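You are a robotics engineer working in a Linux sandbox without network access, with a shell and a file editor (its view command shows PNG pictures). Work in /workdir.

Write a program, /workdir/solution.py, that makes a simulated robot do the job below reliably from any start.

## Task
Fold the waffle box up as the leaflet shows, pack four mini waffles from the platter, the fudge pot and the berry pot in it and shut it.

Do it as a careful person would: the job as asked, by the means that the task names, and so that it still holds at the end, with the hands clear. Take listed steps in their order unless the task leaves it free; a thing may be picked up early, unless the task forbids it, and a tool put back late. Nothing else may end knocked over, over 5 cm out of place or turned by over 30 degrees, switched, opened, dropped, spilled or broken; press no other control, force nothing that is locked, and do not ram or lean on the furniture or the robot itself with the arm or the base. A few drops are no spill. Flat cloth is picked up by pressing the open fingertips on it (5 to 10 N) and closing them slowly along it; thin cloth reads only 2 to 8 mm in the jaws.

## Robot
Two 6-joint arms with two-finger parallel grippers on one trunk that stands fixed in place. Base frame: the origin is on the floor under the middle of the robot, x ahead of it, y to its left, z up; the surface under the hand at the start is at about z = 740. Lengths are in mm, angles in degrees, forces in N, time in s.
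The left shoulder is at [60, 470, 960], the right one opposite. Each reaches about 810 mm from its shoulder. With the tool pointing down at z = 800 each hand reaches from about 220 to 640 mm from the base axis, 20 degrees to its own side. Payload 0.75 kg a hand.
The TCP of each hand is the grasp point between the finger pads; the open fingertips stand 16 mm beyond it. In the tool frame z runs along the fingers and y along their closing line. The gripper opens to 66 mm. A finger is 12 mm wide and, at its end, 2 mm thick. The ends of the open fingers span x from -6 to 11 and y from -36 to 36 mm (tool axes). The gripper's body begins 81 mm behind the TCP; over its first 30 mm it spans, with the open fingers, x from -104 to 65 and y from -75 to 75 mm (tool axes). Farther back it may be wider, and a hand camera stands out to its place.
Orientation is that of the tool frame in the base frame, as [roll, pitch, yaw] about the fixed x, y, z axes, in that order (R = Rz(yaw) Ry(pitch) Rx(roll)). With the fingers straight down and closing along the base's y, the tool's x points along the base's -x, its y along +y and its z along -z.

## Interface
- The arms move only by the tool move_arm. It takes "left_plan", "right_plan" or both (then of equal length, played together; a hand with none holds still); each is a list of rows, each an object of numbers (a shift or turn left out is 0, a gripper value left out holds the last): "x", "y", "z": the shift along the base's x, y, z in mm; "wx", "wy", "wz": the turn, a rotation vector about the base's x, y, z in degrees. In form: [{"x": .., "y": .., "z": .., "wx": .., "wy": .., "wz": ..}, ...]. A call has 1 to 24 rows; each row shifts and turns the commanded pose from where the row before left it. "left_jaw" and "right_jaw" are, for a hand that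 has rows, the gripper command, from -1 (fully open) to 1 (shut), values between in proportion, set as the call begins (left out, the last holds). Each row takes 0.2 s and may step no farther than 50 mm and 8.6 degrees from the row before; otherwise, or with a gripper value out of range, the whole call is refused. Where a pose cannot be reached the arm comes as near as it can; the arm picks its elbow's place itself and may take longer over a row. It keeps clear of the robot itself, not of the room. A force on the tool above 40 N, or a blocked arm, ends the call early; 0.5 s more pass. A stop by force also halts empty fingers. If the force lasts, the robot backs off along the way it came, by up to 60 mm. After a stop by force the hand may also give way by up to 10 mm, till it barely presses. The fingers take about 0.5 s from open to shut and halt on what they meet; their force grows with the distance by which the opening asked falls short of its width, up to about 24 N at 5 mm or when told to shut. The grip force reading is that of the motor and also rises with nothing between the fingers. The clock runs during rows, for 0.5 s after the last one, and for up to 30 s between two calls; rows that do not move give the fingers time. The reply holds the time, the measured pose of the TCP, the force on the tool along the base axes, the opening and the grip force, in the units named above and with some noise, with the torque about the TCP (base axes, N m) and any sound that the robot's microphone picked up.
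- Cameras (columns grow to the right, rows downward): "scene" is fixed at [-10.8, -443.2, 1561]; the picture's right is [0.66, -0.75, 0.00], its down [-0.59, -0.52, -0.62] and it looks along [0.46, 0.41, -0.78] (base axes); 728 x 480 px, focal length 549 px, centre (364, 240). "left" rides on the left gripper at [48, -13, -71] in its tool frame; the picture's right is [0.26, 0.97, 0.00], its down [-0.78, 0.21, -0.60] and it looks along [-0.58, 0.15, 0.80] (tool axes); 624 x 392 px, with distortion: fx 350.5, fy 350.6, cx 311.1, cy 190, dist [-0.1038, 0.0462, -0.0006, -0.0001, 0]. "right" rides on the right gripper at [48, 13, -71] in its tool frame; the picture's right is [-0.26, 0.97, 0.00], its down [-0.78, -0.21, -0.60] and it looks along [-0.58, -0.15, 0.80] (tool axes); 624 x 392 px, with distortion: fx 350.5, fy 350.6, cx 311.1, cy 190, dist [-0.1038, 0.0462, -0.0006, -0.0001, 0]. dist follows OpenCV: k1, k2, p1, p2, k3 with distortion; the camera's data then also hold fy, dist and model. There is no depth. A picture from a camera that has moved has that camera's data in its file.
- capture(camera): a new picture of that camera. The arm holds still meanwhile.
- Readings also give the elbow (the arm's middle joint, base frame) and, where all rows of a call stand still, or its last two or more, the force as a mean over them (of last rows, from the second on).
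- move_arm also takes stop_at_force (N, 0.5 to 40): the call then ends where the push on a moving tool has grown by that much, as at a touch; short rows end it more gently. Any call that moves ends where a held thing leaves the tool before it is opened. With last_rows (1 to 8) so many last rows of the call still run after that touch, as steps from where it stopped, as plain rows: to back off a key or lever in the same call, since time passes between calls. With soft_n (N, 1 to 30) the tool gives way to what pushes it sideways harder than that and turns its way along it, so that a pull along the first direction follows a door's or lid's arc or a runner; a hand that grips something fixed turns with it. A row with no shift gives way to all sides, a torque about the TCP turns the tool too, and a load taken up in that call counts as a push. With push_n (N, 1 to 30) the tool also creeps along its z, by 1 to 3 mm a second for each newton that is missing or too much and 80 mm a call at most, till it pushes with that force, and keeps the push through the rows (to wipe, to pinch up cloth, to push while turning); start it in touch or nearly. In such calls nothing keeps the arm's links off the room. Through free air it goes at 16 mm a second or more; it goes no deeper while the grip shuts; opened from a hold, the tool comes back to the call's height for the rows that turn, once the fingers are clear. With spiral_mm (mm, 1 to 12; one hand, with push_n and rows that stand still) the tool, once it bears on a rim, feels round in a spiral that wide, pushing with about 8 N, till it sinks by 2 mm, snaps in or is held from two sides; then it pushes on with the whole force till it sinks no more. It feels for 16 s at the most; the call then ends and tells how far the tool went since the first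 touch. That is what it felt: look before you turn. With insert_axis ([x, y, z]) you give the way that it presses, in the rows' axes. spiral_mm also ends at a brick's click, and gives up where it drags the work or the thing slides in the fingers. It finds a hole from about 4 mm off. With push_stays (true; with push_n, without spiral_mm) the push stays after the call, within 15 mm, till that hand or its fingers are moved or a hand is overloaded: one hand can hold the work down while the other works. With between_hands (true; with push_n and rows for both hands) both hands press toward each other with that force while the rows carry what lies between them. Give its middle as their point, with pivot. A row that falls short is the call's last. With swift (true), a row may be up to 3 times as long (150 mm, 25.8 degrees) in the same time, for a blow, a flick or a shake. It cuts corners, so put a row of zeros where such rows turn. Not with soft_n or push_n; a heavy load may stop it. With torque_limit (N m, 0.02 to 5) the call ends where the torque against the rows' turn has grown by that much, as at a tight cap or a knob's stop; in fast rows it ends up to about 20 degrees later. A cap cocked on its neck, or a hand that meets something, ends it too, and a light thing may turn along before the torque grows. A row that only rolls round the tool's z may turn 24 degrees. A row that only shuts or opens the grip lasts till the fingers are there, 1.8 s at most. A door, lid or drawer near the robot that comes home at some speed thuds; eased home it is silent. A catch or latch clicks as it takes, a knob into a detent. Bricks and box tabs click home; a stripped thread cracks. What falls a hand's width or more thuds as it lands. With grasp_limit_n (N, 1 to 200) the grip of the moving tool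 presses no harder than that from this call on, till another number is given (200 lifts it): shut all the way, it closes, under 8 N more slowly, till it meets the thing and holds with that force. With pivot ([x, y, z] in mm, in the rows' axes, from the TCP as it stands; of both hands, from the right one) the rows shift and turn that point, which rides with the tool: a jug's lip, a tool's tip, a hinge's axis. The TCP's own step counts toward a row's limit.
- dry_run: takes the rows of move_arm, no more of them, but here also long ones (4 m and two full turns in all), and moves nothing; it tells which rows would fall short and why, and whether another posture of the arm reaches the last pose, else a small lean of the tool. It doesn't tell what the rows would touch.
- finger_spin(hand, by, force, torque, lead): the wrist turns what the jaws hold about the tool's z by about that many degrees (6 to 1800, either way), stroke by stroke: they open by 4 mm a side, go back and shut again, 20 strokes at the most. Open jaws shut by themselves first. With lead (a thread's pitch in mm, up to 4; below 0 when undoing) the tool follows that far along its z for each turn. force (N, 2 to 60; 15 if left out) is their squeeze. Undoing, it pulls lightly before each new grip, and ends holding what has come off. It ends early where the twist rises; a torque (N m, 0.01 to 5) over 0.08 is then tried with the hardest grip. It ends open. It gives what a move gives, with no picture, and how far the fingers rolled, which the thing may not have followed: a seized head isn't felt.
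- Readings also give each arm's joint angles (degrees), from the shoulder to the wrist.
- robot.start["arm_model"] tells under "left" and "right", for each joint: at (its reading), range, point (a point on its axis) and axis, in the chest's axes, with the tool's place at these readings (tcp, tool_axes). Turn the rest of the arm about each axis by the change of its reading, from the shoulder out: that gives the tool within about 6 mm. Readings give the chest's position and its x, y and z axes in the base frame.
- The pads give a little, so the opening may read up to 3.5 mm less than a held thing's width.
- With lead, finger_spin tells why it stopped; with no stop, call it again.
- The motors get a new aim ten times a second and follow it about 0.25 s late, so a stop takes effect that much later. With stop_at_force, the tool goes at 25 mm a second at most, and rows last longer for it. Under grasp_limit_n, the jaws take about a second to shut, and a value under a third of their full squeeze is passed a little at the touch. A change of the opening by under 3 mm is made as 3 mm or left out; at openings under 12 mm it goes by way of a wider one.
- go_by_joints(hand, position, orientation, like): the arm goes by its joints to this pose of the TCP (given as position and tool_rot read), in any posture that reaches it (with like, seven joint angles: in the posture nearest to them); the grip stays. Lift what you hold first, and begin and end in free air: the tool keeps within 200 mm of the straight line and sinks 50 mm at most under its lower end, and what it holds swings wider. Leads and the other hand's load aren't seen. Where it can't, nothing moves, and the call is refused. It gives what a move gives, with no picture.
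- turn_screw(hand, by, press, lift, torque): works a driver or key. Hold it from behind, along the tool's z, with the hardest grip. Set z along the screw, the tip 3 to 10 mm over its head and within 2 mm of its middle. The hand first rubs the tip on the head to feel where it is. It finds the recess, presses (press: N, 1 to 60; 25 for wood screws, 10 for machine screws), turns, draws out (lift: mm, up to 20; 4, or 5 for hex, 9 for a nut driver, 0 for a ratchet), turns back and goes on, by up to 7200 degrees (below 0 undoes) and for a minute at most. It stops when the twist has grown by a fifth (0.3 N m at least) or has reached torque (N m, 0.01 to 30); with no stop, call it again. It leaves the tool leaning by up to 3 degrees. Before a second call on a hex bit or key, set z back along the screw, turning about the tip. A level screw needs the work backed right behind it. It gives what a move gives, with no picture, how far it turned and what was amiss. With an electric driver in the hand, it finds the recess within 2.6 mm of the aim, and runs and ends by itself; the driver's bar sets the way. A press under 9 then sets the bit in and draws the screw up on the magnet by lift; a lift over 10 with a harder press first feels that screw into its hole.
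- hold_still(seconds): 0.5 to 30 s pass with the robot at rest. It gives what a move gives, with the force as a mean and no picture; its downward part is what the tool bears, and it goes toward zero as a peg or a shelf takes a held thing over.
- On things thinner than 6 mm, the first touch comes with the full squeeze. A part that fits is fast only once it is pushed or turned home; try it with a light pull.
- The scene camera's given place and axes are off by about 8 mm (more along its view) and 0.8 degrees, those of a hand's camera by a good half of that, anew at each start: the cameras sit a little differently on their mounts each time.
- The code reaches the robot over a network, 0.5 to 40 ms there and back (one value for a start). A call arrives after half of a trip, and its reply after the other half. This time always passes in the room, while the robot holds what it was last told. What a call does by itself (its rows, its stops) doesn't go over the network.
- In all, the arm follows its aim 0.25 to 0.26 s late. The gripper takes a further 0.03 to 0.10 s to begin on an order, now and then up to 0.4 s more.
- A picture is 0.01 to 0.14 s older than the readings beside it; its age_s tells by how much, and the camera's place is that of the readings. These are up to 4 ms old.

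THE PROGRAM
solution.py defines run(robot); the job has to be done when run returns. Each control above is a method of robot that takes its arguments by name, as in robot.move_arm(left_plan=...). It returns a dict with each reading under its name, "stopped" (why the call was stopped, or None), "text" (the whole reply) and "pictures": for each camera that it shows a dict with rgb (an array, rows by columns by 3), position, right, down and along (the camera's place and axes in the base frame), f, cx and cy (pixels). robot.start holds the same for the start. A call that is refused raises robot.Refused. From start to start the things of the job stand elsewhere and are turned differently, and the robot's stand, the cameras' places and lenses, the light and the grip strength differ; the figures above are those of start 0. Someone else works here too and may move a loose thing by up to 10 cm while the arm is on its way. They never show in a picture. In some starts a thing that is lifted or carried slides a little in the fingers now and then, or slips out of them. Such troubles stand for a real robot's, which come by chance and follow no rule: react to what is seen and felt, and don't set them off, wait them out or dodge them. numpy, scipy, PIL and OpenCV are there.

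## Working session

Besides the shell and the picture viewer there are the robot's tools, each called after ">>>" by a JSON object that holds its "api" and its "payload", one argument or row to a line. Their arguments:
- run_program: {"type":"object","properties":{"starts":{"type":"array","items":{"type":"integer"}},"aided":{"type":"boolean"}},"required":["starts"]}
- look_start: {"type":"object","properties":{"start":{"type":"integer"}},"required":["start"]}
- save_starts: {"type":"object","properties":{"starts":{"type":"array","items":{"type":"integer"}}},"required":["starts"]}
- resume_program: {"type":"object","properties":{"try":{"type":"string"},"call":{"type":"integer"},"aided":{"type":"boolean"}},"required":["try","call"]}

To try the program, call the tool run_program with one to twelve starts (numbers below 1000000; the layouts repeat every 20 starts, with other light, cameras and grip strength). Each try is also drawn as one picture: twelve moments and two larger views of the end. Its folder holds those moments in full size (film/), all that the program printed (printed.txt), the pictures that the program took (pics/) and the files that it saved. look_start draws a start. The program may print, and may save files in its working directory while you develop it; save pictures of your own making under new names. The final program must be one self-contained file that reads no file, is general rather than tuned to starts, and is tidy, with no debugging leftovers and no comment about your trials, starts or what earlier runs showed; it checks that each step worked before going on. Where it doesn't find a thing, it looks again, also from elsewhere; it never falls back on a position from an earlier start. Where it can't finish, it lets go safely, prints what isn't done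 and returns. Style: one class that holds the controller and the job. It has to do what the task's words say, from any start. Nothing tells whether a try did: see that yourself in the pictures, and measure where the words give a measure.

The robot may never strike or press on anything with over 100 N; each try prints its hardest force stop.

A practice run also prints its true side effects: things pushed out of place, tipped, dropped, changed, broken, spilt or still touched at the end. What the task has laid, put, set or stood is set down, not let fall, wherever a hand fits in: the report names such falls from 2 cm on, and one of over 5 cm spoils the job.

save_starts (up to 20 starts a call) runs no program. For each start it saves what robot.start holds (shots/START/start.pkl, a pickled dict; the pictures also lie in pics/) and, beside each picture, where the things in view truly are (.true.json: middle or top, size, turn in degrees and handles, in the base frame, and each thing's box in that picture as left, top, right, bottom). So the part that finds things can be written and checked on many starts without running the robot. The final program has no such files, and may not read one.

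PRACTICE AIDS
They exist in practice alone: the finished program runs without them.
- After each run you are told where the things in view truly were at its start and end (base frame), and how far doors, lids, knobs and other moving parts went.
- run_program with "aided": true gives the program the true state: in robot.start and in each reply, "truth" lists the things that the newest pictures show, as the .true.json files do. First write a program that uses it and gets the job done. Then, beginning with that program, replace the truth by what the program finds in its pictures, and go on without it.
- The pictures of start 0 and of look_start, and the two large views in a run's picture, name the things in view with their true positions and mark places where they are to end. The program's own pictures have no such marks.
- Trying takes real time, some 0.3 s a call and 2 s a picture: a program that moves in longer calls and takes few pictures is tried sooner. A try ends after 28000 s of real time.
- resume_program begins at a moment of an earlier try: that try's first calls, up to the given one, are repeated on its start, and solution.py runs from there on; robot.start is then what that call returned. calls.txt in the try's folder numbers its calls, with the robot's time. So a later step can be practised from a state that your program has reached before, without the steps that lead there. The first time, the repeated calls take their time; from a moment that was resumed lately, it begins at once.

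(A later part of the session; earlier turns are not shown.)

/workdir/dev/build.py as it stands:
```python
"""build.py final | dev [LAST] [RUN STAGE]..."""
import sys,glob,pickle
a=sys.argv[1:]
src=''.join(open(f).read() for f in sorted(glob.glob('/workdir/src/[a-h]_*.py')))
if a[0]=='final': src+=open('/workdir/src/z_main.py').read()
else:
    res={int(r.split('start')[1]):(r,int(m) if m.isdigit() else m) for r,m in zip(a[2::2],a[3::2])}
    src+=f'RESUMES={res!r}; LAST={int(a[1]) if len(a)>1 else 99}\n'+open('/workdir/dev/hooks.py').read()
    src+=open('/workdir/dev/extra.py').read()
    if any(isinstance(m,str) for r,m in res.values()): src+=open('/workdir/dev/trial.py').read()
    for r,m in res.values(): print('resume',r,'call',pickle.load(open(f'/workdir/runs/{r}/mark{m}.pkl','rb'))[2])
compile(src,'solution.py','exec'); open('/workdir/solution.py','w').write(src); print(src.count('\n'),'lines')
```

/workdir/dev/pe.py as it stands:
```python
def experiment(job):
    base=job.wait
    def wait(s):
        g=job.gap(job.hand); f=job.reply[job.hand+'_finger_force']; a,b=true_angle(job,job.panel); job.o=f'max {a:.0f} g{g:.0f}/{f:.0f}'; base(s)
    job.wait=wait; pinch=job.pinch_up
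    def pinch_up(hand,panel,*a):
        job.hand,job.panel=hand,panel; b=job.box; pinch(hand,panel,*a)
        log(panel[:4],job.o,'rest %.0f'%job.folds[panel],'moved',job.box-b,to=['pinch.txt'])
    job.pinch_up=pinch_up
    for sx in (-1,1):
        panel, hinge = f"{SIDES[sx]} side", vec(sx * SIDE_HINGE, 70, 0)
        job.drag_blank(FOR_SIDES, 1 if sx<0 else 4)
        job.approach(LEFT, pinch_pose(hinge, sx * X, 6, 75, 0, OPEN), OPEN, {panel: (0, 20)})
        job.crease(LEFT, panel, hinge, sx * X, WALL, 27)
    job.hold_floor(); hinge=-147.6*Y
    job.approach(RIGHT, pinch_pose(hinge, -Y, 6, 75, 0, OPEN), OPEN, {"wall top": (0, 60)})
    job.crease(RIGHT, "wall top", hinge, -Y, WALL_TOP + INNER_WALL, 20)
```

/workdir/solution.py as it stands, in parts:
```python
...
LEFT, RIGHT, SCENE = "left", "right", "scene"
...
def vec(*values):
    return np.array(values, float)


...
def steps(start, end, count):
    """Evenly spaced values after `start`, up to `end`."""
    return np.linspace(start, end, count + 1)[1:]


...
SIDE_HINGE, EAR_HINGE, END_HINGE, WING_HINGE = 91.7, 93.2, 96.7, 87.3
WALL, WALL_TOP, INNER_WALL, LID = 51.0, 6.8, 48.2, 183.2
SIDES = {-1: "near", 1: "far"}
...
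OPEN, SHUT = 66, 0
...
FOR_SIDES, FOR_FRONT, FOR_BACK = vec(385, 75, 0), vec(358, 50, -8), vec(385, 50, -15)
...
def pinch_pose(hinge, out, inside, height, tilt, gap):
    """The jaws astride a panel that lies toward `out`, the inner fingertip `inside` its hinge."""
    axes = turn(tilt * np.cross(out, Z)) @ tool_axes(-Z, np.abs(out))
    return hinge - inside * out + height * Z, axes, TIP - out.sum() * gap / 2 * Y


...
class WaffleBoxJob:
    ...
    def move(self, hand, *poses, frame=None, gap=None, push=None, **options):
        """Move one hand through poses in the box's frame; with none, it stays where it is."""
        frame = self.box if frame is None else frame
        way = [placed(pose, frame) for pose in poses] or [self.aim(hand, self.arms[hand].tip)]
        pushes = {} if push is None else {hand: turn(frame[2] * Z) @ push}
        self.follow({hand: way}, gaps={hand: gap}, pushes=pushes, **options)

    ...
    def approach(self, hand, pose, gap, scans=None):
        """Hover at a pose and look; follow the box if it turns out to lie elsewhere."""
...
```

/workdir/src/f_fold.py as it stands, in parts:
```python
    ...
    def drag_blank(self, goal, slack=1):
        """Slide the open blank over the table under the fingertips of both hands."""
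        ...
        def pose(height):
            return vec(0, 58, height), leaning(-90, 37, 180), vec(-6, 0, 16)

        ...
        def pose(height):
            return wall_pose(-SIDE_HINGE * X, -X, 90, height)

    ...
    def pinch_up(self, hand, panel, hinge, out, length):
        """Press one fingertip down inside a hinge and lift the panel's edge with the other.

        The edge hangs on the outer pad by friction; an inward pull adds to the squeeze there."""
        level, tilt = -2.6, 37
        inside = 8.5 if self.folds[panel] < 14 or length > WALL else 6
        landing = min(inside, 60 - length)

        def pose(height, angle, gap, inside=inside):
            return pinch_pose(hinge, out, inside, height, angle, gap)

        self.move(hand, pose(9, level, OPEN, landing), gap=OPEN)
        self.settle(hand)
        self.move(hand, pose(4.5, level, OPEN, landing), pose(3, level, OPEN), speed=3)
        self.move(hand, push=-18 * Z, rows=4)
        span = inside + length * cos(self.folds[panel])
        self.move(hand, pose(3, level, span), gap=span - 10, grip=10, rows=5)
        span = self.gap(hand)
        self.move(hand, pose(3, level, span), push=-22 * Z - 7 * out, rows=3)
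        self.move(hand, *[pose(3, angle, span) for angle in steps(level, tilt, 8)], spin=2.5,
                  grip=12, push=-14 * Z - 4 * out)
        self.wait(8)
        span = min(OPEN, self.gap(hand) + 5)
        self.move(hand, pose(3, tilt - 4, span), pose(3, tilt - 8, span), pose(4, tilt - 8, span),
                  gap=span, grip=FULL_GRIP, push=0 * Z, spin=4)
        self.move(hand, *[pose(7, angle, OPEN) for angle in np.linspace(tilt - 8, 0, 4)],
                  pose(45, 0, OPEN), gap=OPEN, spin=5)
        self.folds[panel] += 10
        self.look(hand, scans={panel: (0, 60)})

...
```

```bash
cd /workdir
python3 - <<'E'
def sub(f,a,b,n=1):
    s=open(f).read(); assert s.count(a)==n,(f,a,s.count(a)); open(f,'w').write(s.replace(a,b))
f='src/f_fold.py'
sub(f,'''        self.move(hand, pose(3, level, span), push=-22 * Z - 7 * out, rows=3)
        self.move(hand, *[pose(3, angle, span) for angle in steps(level, tilt, 8)], spin=2.5,
                  grip=12, push=-14 * Z - 4 * out)
''','''        self.move(hand, pose(3, level, span), push=-22 * Z - 10 * out, rows=3)
        self.move(hand, *[pose(3, angle, span) for angle in steps(level, 20, 5)], spin=2.5)
        self.move(hand, *[pose(3, angle, span) for angle in steps(20, tilt, 4)], spin=2.5,
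                  push=-14 * Z - 6 * out)
''')
s=open('dev/pe.py').read()
s=s[:s.index('    for sx in (-1,1):')]+'''    job.drag_blank(FOR_SIDES+12*X, 2)
    for sx in (1,-1):
        panel, hinge = f"{SIDES[sx]} side", vec(sx * SIDE_HINGE, 70, 0)
        job.approach(LEFT, pinch_pose(hinge, sx * X, 6, 75, 0, OPEN), OPEN, {panel: (0, 20)})
        job.pinch_up(LEFT, panel, hinge, sx * X, WALL)
'''
open('dev/pe.py','w').write(s)
E
python3 dev/build.py dev && cat dev/pinch.py dev/pe.py >> solution.py
```

```text
1874 lines
```

>>> {"api": "run_program", "payload": {
  "starts": [119,120,102,121],
  "aided": true
}}

```text
start 119: the program ran to its end; ended at 80 s after 55 calls; force stops 0; side effects: none; picture: runs/117_start119/film.png
truly, at the start (base frame, mm): waffle box middle [451.0, 22.0, 741.0], turned -5.0 degrees; mini waffle middle [465.0, -320.0, 758.0], turned -80.0 degrees; waffle box inside top [451.0, 23.0, 743.0], turned -5.0 degrees; mini waffle middle [379.0, -331.0, 758.0], turned -86.0 degrees; mini waffle middle [455.0, -237.0, 758.0], turned -85.0 degrees; mini waffle middle [369.0, -247.0, 758.0], turned -81.0 degrees; fudge pot middle [540.0, -227.0, 764.0], turned -74.0 degrees; berry pot middle [550.0, -310.0, 764.0], turned -94.0 degrees; waffle box left side middle [334.0, 31.0, 741.0], turned to 0.0 degrees (shut 90.0, open 0.0); waffle box left front ear middle [325.0, -91.0, 741.0], turned to -0.0 degrees (shut 90.0, open 0.0); waffle box left back ear middle [344.0, 153.0, 741.0], turned to 0.0 degrees (shut 90.0, open 0.0); waffle box front wall middle [441.0, -100.0, 741.0], turned to -0.0 degrees (shut 90.0, open 0.0); waffle box back wall middle [461.0, 144.0, 741.0], turned to -0.0 degrees (shut 90.0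, open 0.0); waffle box wall top middle [439.0, -129.0, 741.0], turned to -0.0 degrees (shut 90.0, open 0.0); platter middle [459.0, -279.0, 744.0], turned -83.0 degrees; waffle box inner wall middle [437.0, -157.0, 741.0], turned to 0.0 degrees (shut 90.0, open 0.0)
truly, at the end (base frame, mm): waffle box middle [412.0, 67.0, 741.0], turned -2.0 degrees; mini waffle middle [465.0, -320.0, 758.0], turned -80.0 degrees; waffle box inside top [412.0, 69.0, 743.0], turned -2.0 degrees; mini waffle middle [379.0, -331.0, 758.0], turned -86.0 degrees; mini waffle middle [455.0, -237.0, 758.0], turned -85.0 degrees; mini waffle middle [369.0, -247.0, 758.0], turned -81.0 degrees; fudge pot middle [540.0, -227.0, 764.0], turned -74.0 degrees; berry pot middle [550.0, -310.0, 764.0], turned -94.0 degrees; waffle box left back ear middle [299.0, 192.0, 748.0], turned to 0.2 degrees (shut 90.0, open 0.0); waffle box left side middle [296.0, 70.0, 748.0], turned to 15.0 degrees (shut 90.0, open 0.0); waffle box back wall middle [415.0, 189.0, 741.0], turned to -0.0 degrees (shut 90.0, open 0.0); waffle box left front ear middle [293.0, -52.0, 748.0], turned to 0.0 degrees (shut 90.0, open 0.0); waffle box lid middle [419.0, 306.0, 741.0], turned to 0.0 degrees (shut 90.0, open 0.0); waffle box front wall middle [409.0, -55.0, 742.0], turned to 0.3 degrees (shut 90.0, open 0.0); waffle box right back ear middle [532.0, 186.0, 745.0], turned to 0.1 degrees (shut 90.0, open 0.0); waffle box right side middle [529.0, 64.0, 745.0], turned to 8.0 degrees (shut 90.0, open 0.0)
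truly, parts that move: waffle box left side turns from 90 (shut) to 0 (open) degrees: 0 at the start, 0 to 26.1 on the way, 15 at the end; waffle box left front ear turns from 90 (shut) to 0 (open) degrees: -0 at the start, -0 to 0.1 on the way, 0 at the end; waffle box left back ear turns from 90 (shut) to 0 (open) degrees: 0 at the start, 0 to 0.2 on the way, 0.2 at the end; waffle box front wall turns from 90 (shut) to 0 (open) degrees: -0 at the start, -0 to 0.4 on the way, 0.3 at the end; waffle box back wall turns from 90 (shut) to 0 (open) degrees: -0 at the start, -0.1 to 0.2 on the way, -0 at the end; waffle box wall top turns from 90 (shut) to 0 (open) degrees: -0 at the start, -0 to 0.1 on the way, 0.1 at the end; waffle box inner wall turns from 90 (shut) to 0 (open) degrees: 0 at the start, 0 to 0.1 on the way, 0.1 at the end; waffle box left lid wing turns from 90 (shut) to 0 (open) degrees: 0 at the start, 0 to 0.2 on the way, 0.2 at the end

start 120: the program ran to its end; ended at 81 s after 53 calls; force stops 0; side effects: none; picture: runs/117_start120/film.png
truly, at the start (base frame, mm): waffle box middle [478.0, 57.0, 741.0], turned 1.0 degrees; mini waffle middle [482.0, -252.0, 758.0], turned -79.0 degrees; waffle box inside top [478.0, 59.0, 743.0], turned 1.0 degrees; mini waffle middle [417.0, -353.0, 758.0], turned -80.0 degrees; mini waffle middle [501.0, -334.0, 758.0], turned -74.0 degrees; mini waffle middle [398.0, -272.0, 758.0], turned -75.0 degrees; fudge pot middle [566.0, -233.0, 764.0], turned -68.0 degrees; berry pot middle [585.0, -315.0, 764.0], turned -88.0 degrees; platter middle [490.0, -293.0, 744.0], turned -77.0 degrees; waffle box left side middle [361.0, 55.0, 741.0], turned to 0.0 degrees (shut 90.0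, open 0.0); waffle box left front ear middle [363.0, -67.0, 741.0], turned to -0.0 degrees (shut 90.0, open 0.0); waffle box inner wall middle [481.0, -123.0, 741.0], turned to 0.0 degrees (shut 90.0, open 0.0); waffle box left back ear middle [359.0, 177.0, 741.0], turned to 0.0 degrees (shut 90.0, open 0.0); waffle box wall top middle [480.0, -94.0, 741.0], turned to -0.0 degrees (shut 90.0, open 0.0); waffle box front wall middle [480.0, -65.0, 741.0], turned to -0.0 degrees (shut 90.0, open 0.0); waffle box back wall middle [476.0, 179.0, 741.0], turned to -0.0 degrees (shut 90.0, open 0.0)
truly, at the end (base frame, mm): waffle box middle [395.0, 74.0, 741.0], turned -1.0 degrees; mini waffle middle [482.0, -252.0, 758.0], turned -79.0 degrees; waffle box inside top [395.0, 76.0, 743.0], turned -1.0 degrees; mini waffle middle [417.0, -353.0, 758.0], turned -80.0 degrees; mini waffle middle [501.0, -334.0, 758.0], turned -74.0 degrees; mini waffle middle [398.0, -272.0, 758.0], turned -75.0 degrees; fudge pot middle [566.0, -233.0, 764.0], turned -68.0 degrees; berry pot middle [585.0, -315.0, 764.0], turned -88.0 degrees; waffle box left back ear middle [282.0, 198.0, 750.0], turned to 0.3 degrees (shut 90.0, open 0.0); waffle box left side middle [279.0, 76.0, 750.0], turned to 20.1 degrees (shut 90.0, open 0.0); waffle box back wall middle [397.0, 196.0, 742.0], turned to 0.0 degrees (shut 90.0, open 0.0); waffle box left lid wing middle [292.0, 318.0, 742.0], turned to 0.4 degrees (shut 90.0, open 0.0); waffle box left front ear middle [278.0, -47.0, 750.0], turned to 0.0 degrees (shut 90.0, open 0.0); waffle box lid middle [399.0, 313.0, 742.0], turned to -0.0 degrees (shut 90.0, open 0.0); waffle box front wall middle [393.0, -48.0, 742.0], turned to 0.3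 degrees (shut 90.0, open 0.0); waffle box right back ear middle [514.0, 194.0, 745.0], turned to 0.1 degrees (shut 90.0, open 0.0)
truly, parts that move: waffle box left side turns from 90 (shut) to 0 (open) degrees: 0 at the start, 0 to 42.2 on the way, 20.1 at the end; waffle box left front ear turns from 90 (shut) to 0 (open) degrees: -0 at the start, -0 to -0 on the way, 0 at the end; waffle box inner wall turns from 90 (shut) to 0 (open) degrees: 0 at the start, 0 to 0 on the way, 0 at the end; waffle box left back ear turns from 90 (shut) to 0 (open) degrees: 0 at the start, 0 to 0.3 on the way, 0.3 at the end; waffle box wall top turns from 90 (shut) to 0 (open) degrees: -0 at the start, -0 to 0.2 on the way, 0.1 at the end; waffle box front wall turns from 90 (shut) to 0 (open) degrees: -0 at the start, -0 to 0.4 on the way, 0.3 at the end; waffle box back wall turns from 90 (shut) to 0 (open) degrees: -0 at the start, -0 to 0.2 on the way, 0 at the end; waffle box left lid wing turns from 90 (shut) to 0 (open) degrees: 0 at the start, 0 to 0.4 on the way, 0.4 at the end

start 102: the program ran to its end; ended at 77 s after 49 calls; force stops 0; side effects: none; picture: runs/117_start102/film.png
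truly, at the start (base frame, mm): waffle box middle [441.0, 104.0, 741.0], turned -8.0 degrees; mini waffle middle [466.0, -248.0, 758.0], turned -94.0 degrees; waffle box inside top [441.0, 106.0, 743.0], turned -8.0 degrees; mini waffle middle [378.0, -329.0, 758.0], turned -95.0 degrees; mini waffle middle [464.0, -332.0, 758.0], turned -89.0 degrees; mini waffle middle [381.0, -245.0, 758.0], turned -90.0 degrees; fudge pot middle [552.0, -251.0, 764.0], turned -83.0 degrees; berry pot middle [550.0, -335.0, 764.0], turned -103.0 degrees; platter middle [464.0, -290.0, 744.0], turned -92.0 degrees; waffle box left front ear middle [307.0, 0.0, 741.0], turned to -0.0 degrees (shut 90.0, open 0.0); waffle box left side middle [325.0, 121.0, 741.0], turned to 0.0 degrees (shut 90.0, open 0.0); waffle box front wall middle [423.0, -17.0, 741.0], turned to -0.0 degrees (shut 90.0, open 0.0); waffle box wall top middle [419.0, -45.0, 741.0], turned to -0.0 degrees (shut 90.0, open 0.0); waffle box inner wall middle [415.0, -74.0, 741.0], turned to 0.0 degrees (shut 90.0, open 0.0); waffle box left back ear middle [342.0, 241.0, 741.0], turned to 0.0 degrees (shut 90.0, open 0.0); waffle box right front ear middle [539.0, -34.0, 741.0], turned to -0.0 degrees (shut 90.0, open 0.0)
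truly, at the end (base frame, mm): waffle box middle [404.0, 73.0, 741.0], turned -2.0 degrees; mini waffle middle [466.0, -248.0, 758.0], turned -94.0 degrees; waffle box inside top [404.0, 74.0, 743.0], turned -2.0 degrees; mini waffle middle [378.0, -329.0, 758.0], turned -95.0 degrees; mini waffle middle [464.0, -332.0, 758.0], turned -89.0 degrees; mini waffle middle [381.0, -245.0, 758.0], turned -90.0 degrees; fudge pot middle [552.0, -251.0, 764.0], turned -83.0 degrees; berry pot middle [550.0, -335.0, 764.0], turned -103.0 degrees; waffle box left back ear middle [293.0, 198.0, 750.0], turned to 0.7 degrees (shut 90.0, open 0.0); waffle box left side middle [289.0, 76.0, 750.0], turned to 19.6 degrees (shut 90.0, open 0.0); waffle box back wall middle [408.0, 195.0, 742.0], turned to 0.0 degrees (shut 90.0, open 0.0); waffle box left lid wing middle [304.0, 319.0, 742.0], turned to 0.1 degrees (shut 90.0, open 0.0); waffle box left front ear middle [285.0, -46.0, 750.0], turned to 0.0 degrees (shut 90.0, open 0.0); waffle box lid middle [411.0, 312.0, 742.0], turned to -0.0 degrees (shut 90.0, open 0.0); waffle box front wall middle [401.0, -49.0, 742.0], turned to 0.3 degrees (shut 90.0, open 0.0); waffle box right back ear middle [523.0, 191.0, 750.0], turned to 0.5 degrees (shut 90.0, open 0.0)
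truly, parts that move: waffle box left front ear turns from 90 (shut) to 0 (open) degrees: -0 at the start, -0 to -0 on the way, 0 at the end; waffle box left side turns from 90 (shut) to 0 (open) degrees: 0 at the start, -0.1 to 41.8 on the way, 19.6 at the end; waffle box front wall turns from 90 (shut) to 0 (open) degrees: -0 at the start, -0 to 0.4 on the way, 0.3 at the end; waffle box wall top turns from 90 (shut) to 0 (open) degrees: -0 at the start, -0 to 0.1 on the way, 0.1 at the end; waffle box inner wall turns from 90 (shut) to 0 (open) degrees: 0 at the start, 0 to 0.1 on the way, 0.1 at the end; waffle box left back ear turns from 90 (shut) to 0 (open) degrees: 0 at the start, 0 to 0.7 on the way, 0.7 at the end; waffle box right front ear turns from 90 (shut) to 0 (open) degrees: -0 at the start, -0 to 0.3 on the way, 0.2 at the end; waffle box left lid wing turns from 90 (shut) to 0 (open) degrees: 0 at the start, 0 to 0.1 on the way, 0.1 at the end

start 121: the program ran to its end; ended at 81 s after 54 calls; force stops 0; side effects: none; picture: runs/117_start121/film.png
truly, at the start (base frame, mm): waffle box middle [486.0, 53.0, 741.0], turned -7.0 degrees; mini waffle middle [416.0, -368.0, 758.0], turned -79.0 degrees; waffle box inside top [486.0, 55.0, 743.0], turned -7.0 degrees; mini waffle middle [479.0, -266.0, 758.0], turned -78.0 degrees; mini waffle middle [499.0, -348.0, 758.0], turned -73.0 degrees; mini waffle middle [395.0, -287.0, 758.0], turned -74.0 degrees; fudge pot middle [562.0, -245.0, 764.0], turned -67.0 degrees; berry pot middle [582.0, -327.0, 764.0], turned -87.0 degrees; waffle box left front ear middle [355.0, -55.0, 741.0], turned to -0.0 degrees (shut 90.0, open 0.0); waffle box left side middle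 [369.0, 66.0, 741.0], turned to 0.0 degrees (shut 90.0, open 0.0); waffle box front wall middle [472.0, -69.0, 741.0], turned to -0.0 degrees (shut 90.0, open 0.0); waffle box wall top middle [468.0, -97.0, 741.0], turned to -0.0 degrees (shut 90.0, open 0.0); waffle box left back ear middle [383.0, 187.0, 741.0], turned to 0.0 degrees (shut 90.0, open 0.0); platter middle [488.0, -307.0, 744.0], turned -76.0 degrees; waffle box inner wall middle [465.0, -126.0, 741.0], turned to 0.0 degrees (shut 90.0, open 0.0); waffle box back wall middle [500.0, 174.0, 741.0], turned to -0.0 degrees (shut 90.0, open 0.0)
truly, at the end (base frame, mm): waffle box middle [411.0, 69.0, 742.0], turned -2.0 degrees; mini waffle middle [416.0, -368.0, 758.0], turned -79.0 degrees; waffle box inside top [411.0, 71.0, 743.0], turned -2.0 degrees; mini waffle middle [479.0, -266.0, 758.0], turned -78.0 degrees; mini waffle middle [499.0, -348.0, 758.0], turned -73.0 degrees; mini waffle middle [395.0, -287.0, 758.0], turned -74.0 degrees; fudge pot middle [562.0, -245.0, 764.0], turned -67.0 degrees; berry pot middle [582.0, -327.0, 764.0], turned -87.0 degrees; waffle box left back ear middle [301.0, 195.0, 751.0], turned to 0.2 degrees (shut 90.0, open 0.0); waffle box left side middle [295.0, 74.0, 751.0], turned to 21.6 degrees (shut 90.0, open 0.0); waffle box back wall middle [416.0, 191.0, 742.0], turned to -0.0 degrees (shut 90.0, open 0.0); waffle box left lid wing middle [314.0, 316.0, 742.0], turned to 0.2 degrees (shut 90.0, open 0.0); waffle box left front ear middle [290.0, -49.0, 751.0], turned to 0.0 degrees (shut 90.0, open 0.0); waffle box lid middle [421.0, 308.0, 741.0], turned to 0.0 degrees (shut 90.0, open 0.0); waffle box front wall middle [406.0, -53.0, 742.0],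 turned to 0.3 degrees (shut 90.0, open 0.0); waffle box right back ear middle [532.0, 186.0, 747.0], turned to 0.1 degrees (shut 90.0, open 0.0)
truly, parts that move: waffle box left front ear turns from 90 (shut) to 0 (open) degrees: -0 at the start, -0 to -0 on the way, 0 at the end; waffle box left side turns from 90 (shut) to 0 (open) degrees: 0 at the start, 0 to 43.7 on the way, 21.6 at the end; waffle box front wall turns from 90 (shut) to 0 (open) degrees: -0 at the start, -0 to 0.4 on the way, 0.3 at the end; waffle box wall top turns from 90 (shut) to 0 (open) degrees: -0 at the start, -0 to 0.2 on the way, 0.2 at the end; waffle box left back ear turns from 90 (shut) to 0 (open) degrees: 0 at the start, 0 to 0.2 on the way, 0.2 at the end; waffle box inner wall turns from 90 (shut) to 0 (open) degrees: 0 at the start, 0 to 0.1 on the way, 0.1 at the end; waffle box back wall turns from 90 (shut) to 0 (open) degrees: -0 at the start, -0 to 0.2 on the way, -0 at the end; waffle box left lid wing turns from 90 (shut) to 0 (open) degrees: 0 at the start, 0 to 0.2 on the way, 0.2 at the end
```

```bash
cd /workdir; tail -n 60 runs/117_*/pinch.txt; grep "STOP\|SHORT" runs/117_*/log.txt | cut -c1-200; for s in 119 120; do grep pinch_up runs/117_start$s/trace.txt | awk '{split($2,a,":"); if (a[2]>1167 && a[2]<1176) print}' | cut -c1-110; done
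```

```text
==> runs/117_start102/pinch.txt <==
far  max 40 g51/3 rest 19 moved [-9.6  0.7 -0.2]
near max 42 g51/5 rest 19 moved [10.4 -1.3  0.3]

==> runs/117_start119/pinch.txt <==
far  max 8 g49/0 rest 10 moved [-3.7 -2.6  0.4]
near max 15 g48/0 rest 15 moved [ 8.3  0.6 -0.3]

==> runs/117_start120/pinch.txt <==
far  max 8 g48/0 rest 9 moved [-7.9 -0.8  0.4]
near max 42 g51/4 rest 19 moved [ 8.3 -1.6 -0.1]

==> runs/117_start121/pinch.txt <==
far  max 12 g49/0 rest 11 moved [-5.1 -1.7  0.2]
near max 44 g53/4 rest 18 moved [ 8.1 -1.1  0.1]
    #25 pinch_up:1168 l 149.2,71.1,-1.6 83.3,71.1,1.2 g 66.0 0 F -8,4,23 lag -0,-1,2
    #26 pinch_up:1170 l 144.1,70.7,-0.8 85.0,70.7,1.4 g 59.2 8 F 8,-5,11 lag -2,-1,1
    #27 pinch_up:1172 l 142.2,71.4,-1.4 83.1,71.2,1.4 g 59.2 8 F 13,-3,23 lag 0,-1,2
    #28 pinch_up:1173 l 133.2,71.8,20.3 78.5,71.3,1.8 g 57.7 8 F 9,0,20 lag 5,-2,2
    #29 pinch_up:1174 l 120.1,69.4,31.4 80.7,69.7,2.8 g 48.7 0 F -1,2,11 lag 6,0,4
    #45 pinch_up:1168 l -82.7,69.3,1.5 -148.6,69.1,-1.2 g 66.0 0 F 2,-1,17 lag -0,1,1
    #46 pinch_up:1170 l -83.6,69.9,1.4 -143.1,69.9,-1.1 g 59.5 10 F -3,4,21 lag 0,0,1
    #47 pinch_up:1172 l -82.7,70.1,1.2 -142.1,70.1,-1.4 g 59.5 9 F -8,1,20 lag -1,-0,2
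    #48 pinch_up:1173 l -81.6,70.0,2.0 -136.3,70.2,21.3 g 58.0 8 F -10,2,23 lag -2,-0,2
    #49 pinch_up:1174 l -86.0,69.9,2.8 -124.7,70.2,31.8 g 48.4 0 F -7,1,12 lag -2,-0,4
    #25 pinch_up:1168 l 151.6,70.4,-0.3 85.6,70.4,2.2 g 66.0 0 F -0,-0,22 lag -2,-0,1
    #26 pinch_up:1170 l 141.5,70.3,-0.2 86.6,70.5,2.1 g 54.9 9 F 7,-5,11 lag -1,-0,1
    #27 pinch_up:1172 l 139.9,70.5,-0.2 85.1,70.4,2.2 g 54.9 10 F 17,-6,28 lag -2,-0,1
    #28 pinch_up:1173 l 129.0,71.2,20.2 77.9,70.8,2.7 g 54.0 8 F 5,1,22 lag 6,-1,1
    #29 pinch_up:1174 l 119.0,70.4,31.7 80.1,70.3,3.1 g 48.3 0 F 0,2,13 lag 6,-0,2
    #43 pinch_up:1168 l -84.2,69.6,2.3 -150.1,69.8,-0.6 g 66.0 0 F 1,-1,19 lag 1,0,1
    #44 pinch_up:1170 l -84.6,69.8,2.3 -143.4,69.9,-0.4 g 58.8 9 F -2,2,19 lag 1,0,1
    #45 pinch_up:1172 l -82.5,69.5,2.0 -141.3,69.6,-0.8 g 58.8 8 F -10,5,25 lag -1,0,1
    #46 pinch_up:1173 l -81.7,68.8,2.5 -135.8,69.1,21.4 g 57.3 9 F -11,4,25 lag -2,1,1
    #47 pinch_up:1174 l -86.2,69.2,3.7 -126.9,69.2,33.9 g 50.7 4 F -6,1,14 lag -0,1,2
```

```bash
cd /workdir && ls dev src && wc -l src/*.py
```

```text
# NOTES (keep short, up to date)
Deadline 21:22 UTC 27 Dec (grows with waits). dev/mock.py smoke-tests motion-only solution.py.
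dev:
__pycache__
boxmodel.py
build.py
cam.py
ctl.py
exp.py
extra.py
fit.py
flat.py
g0.py
g1.py
g10.py
g11.py
g12.py
g13.py
g14.py
g15.py
g2.py
g3.py
g4.py
g5.py
g6.py
g7.py
g8.py
g9.py
hooks.py
lib.py
mock.py
mont.py
off.py
p1.py
p2.py
p3.py
p4.py
p5.py
p6.py
p7.py
pe.py
pinch.py
plot.py
q1.py
q10.py
q11.py
q12.py
q13.py
q2.py
q3.py
q4.py
q5.py
q6.py
q7.py
q8.py
q9.py
rc.py
reach.py
seq_front.py
sum.sh
t1.py
t10.py
t11.py
t12.py
t13.py
t14.py
t2.py
t3.py
t4.py
t5.py
t6.py
t7.py
t8.py
t9.py
tr.sh
trial.py
u1.py
u10.py
u11.py
u2.py
u3.py
u4.py
u5.py
u6.py
u7.py
u8.py
u9.py
v1.py
v2.py
w1.py
w2.py
w3.py
x_settle.py

src:
a_base.py
b_box.py
c_goods.py
d_poses.py
e_ctl.py
f_fold.py
g_pack.py
h_run.py
z_main.py
  152 src/a_base.py
  288 src/b_box.py
  136 src/c_goods.py
  144 src/d_poses.py
  306 src/e_ctl.py
  402 src/f_fold.py
  239 src/g_pack.py
   75 src/h_run.py
    4 src/z_main.py
 1746 total
```

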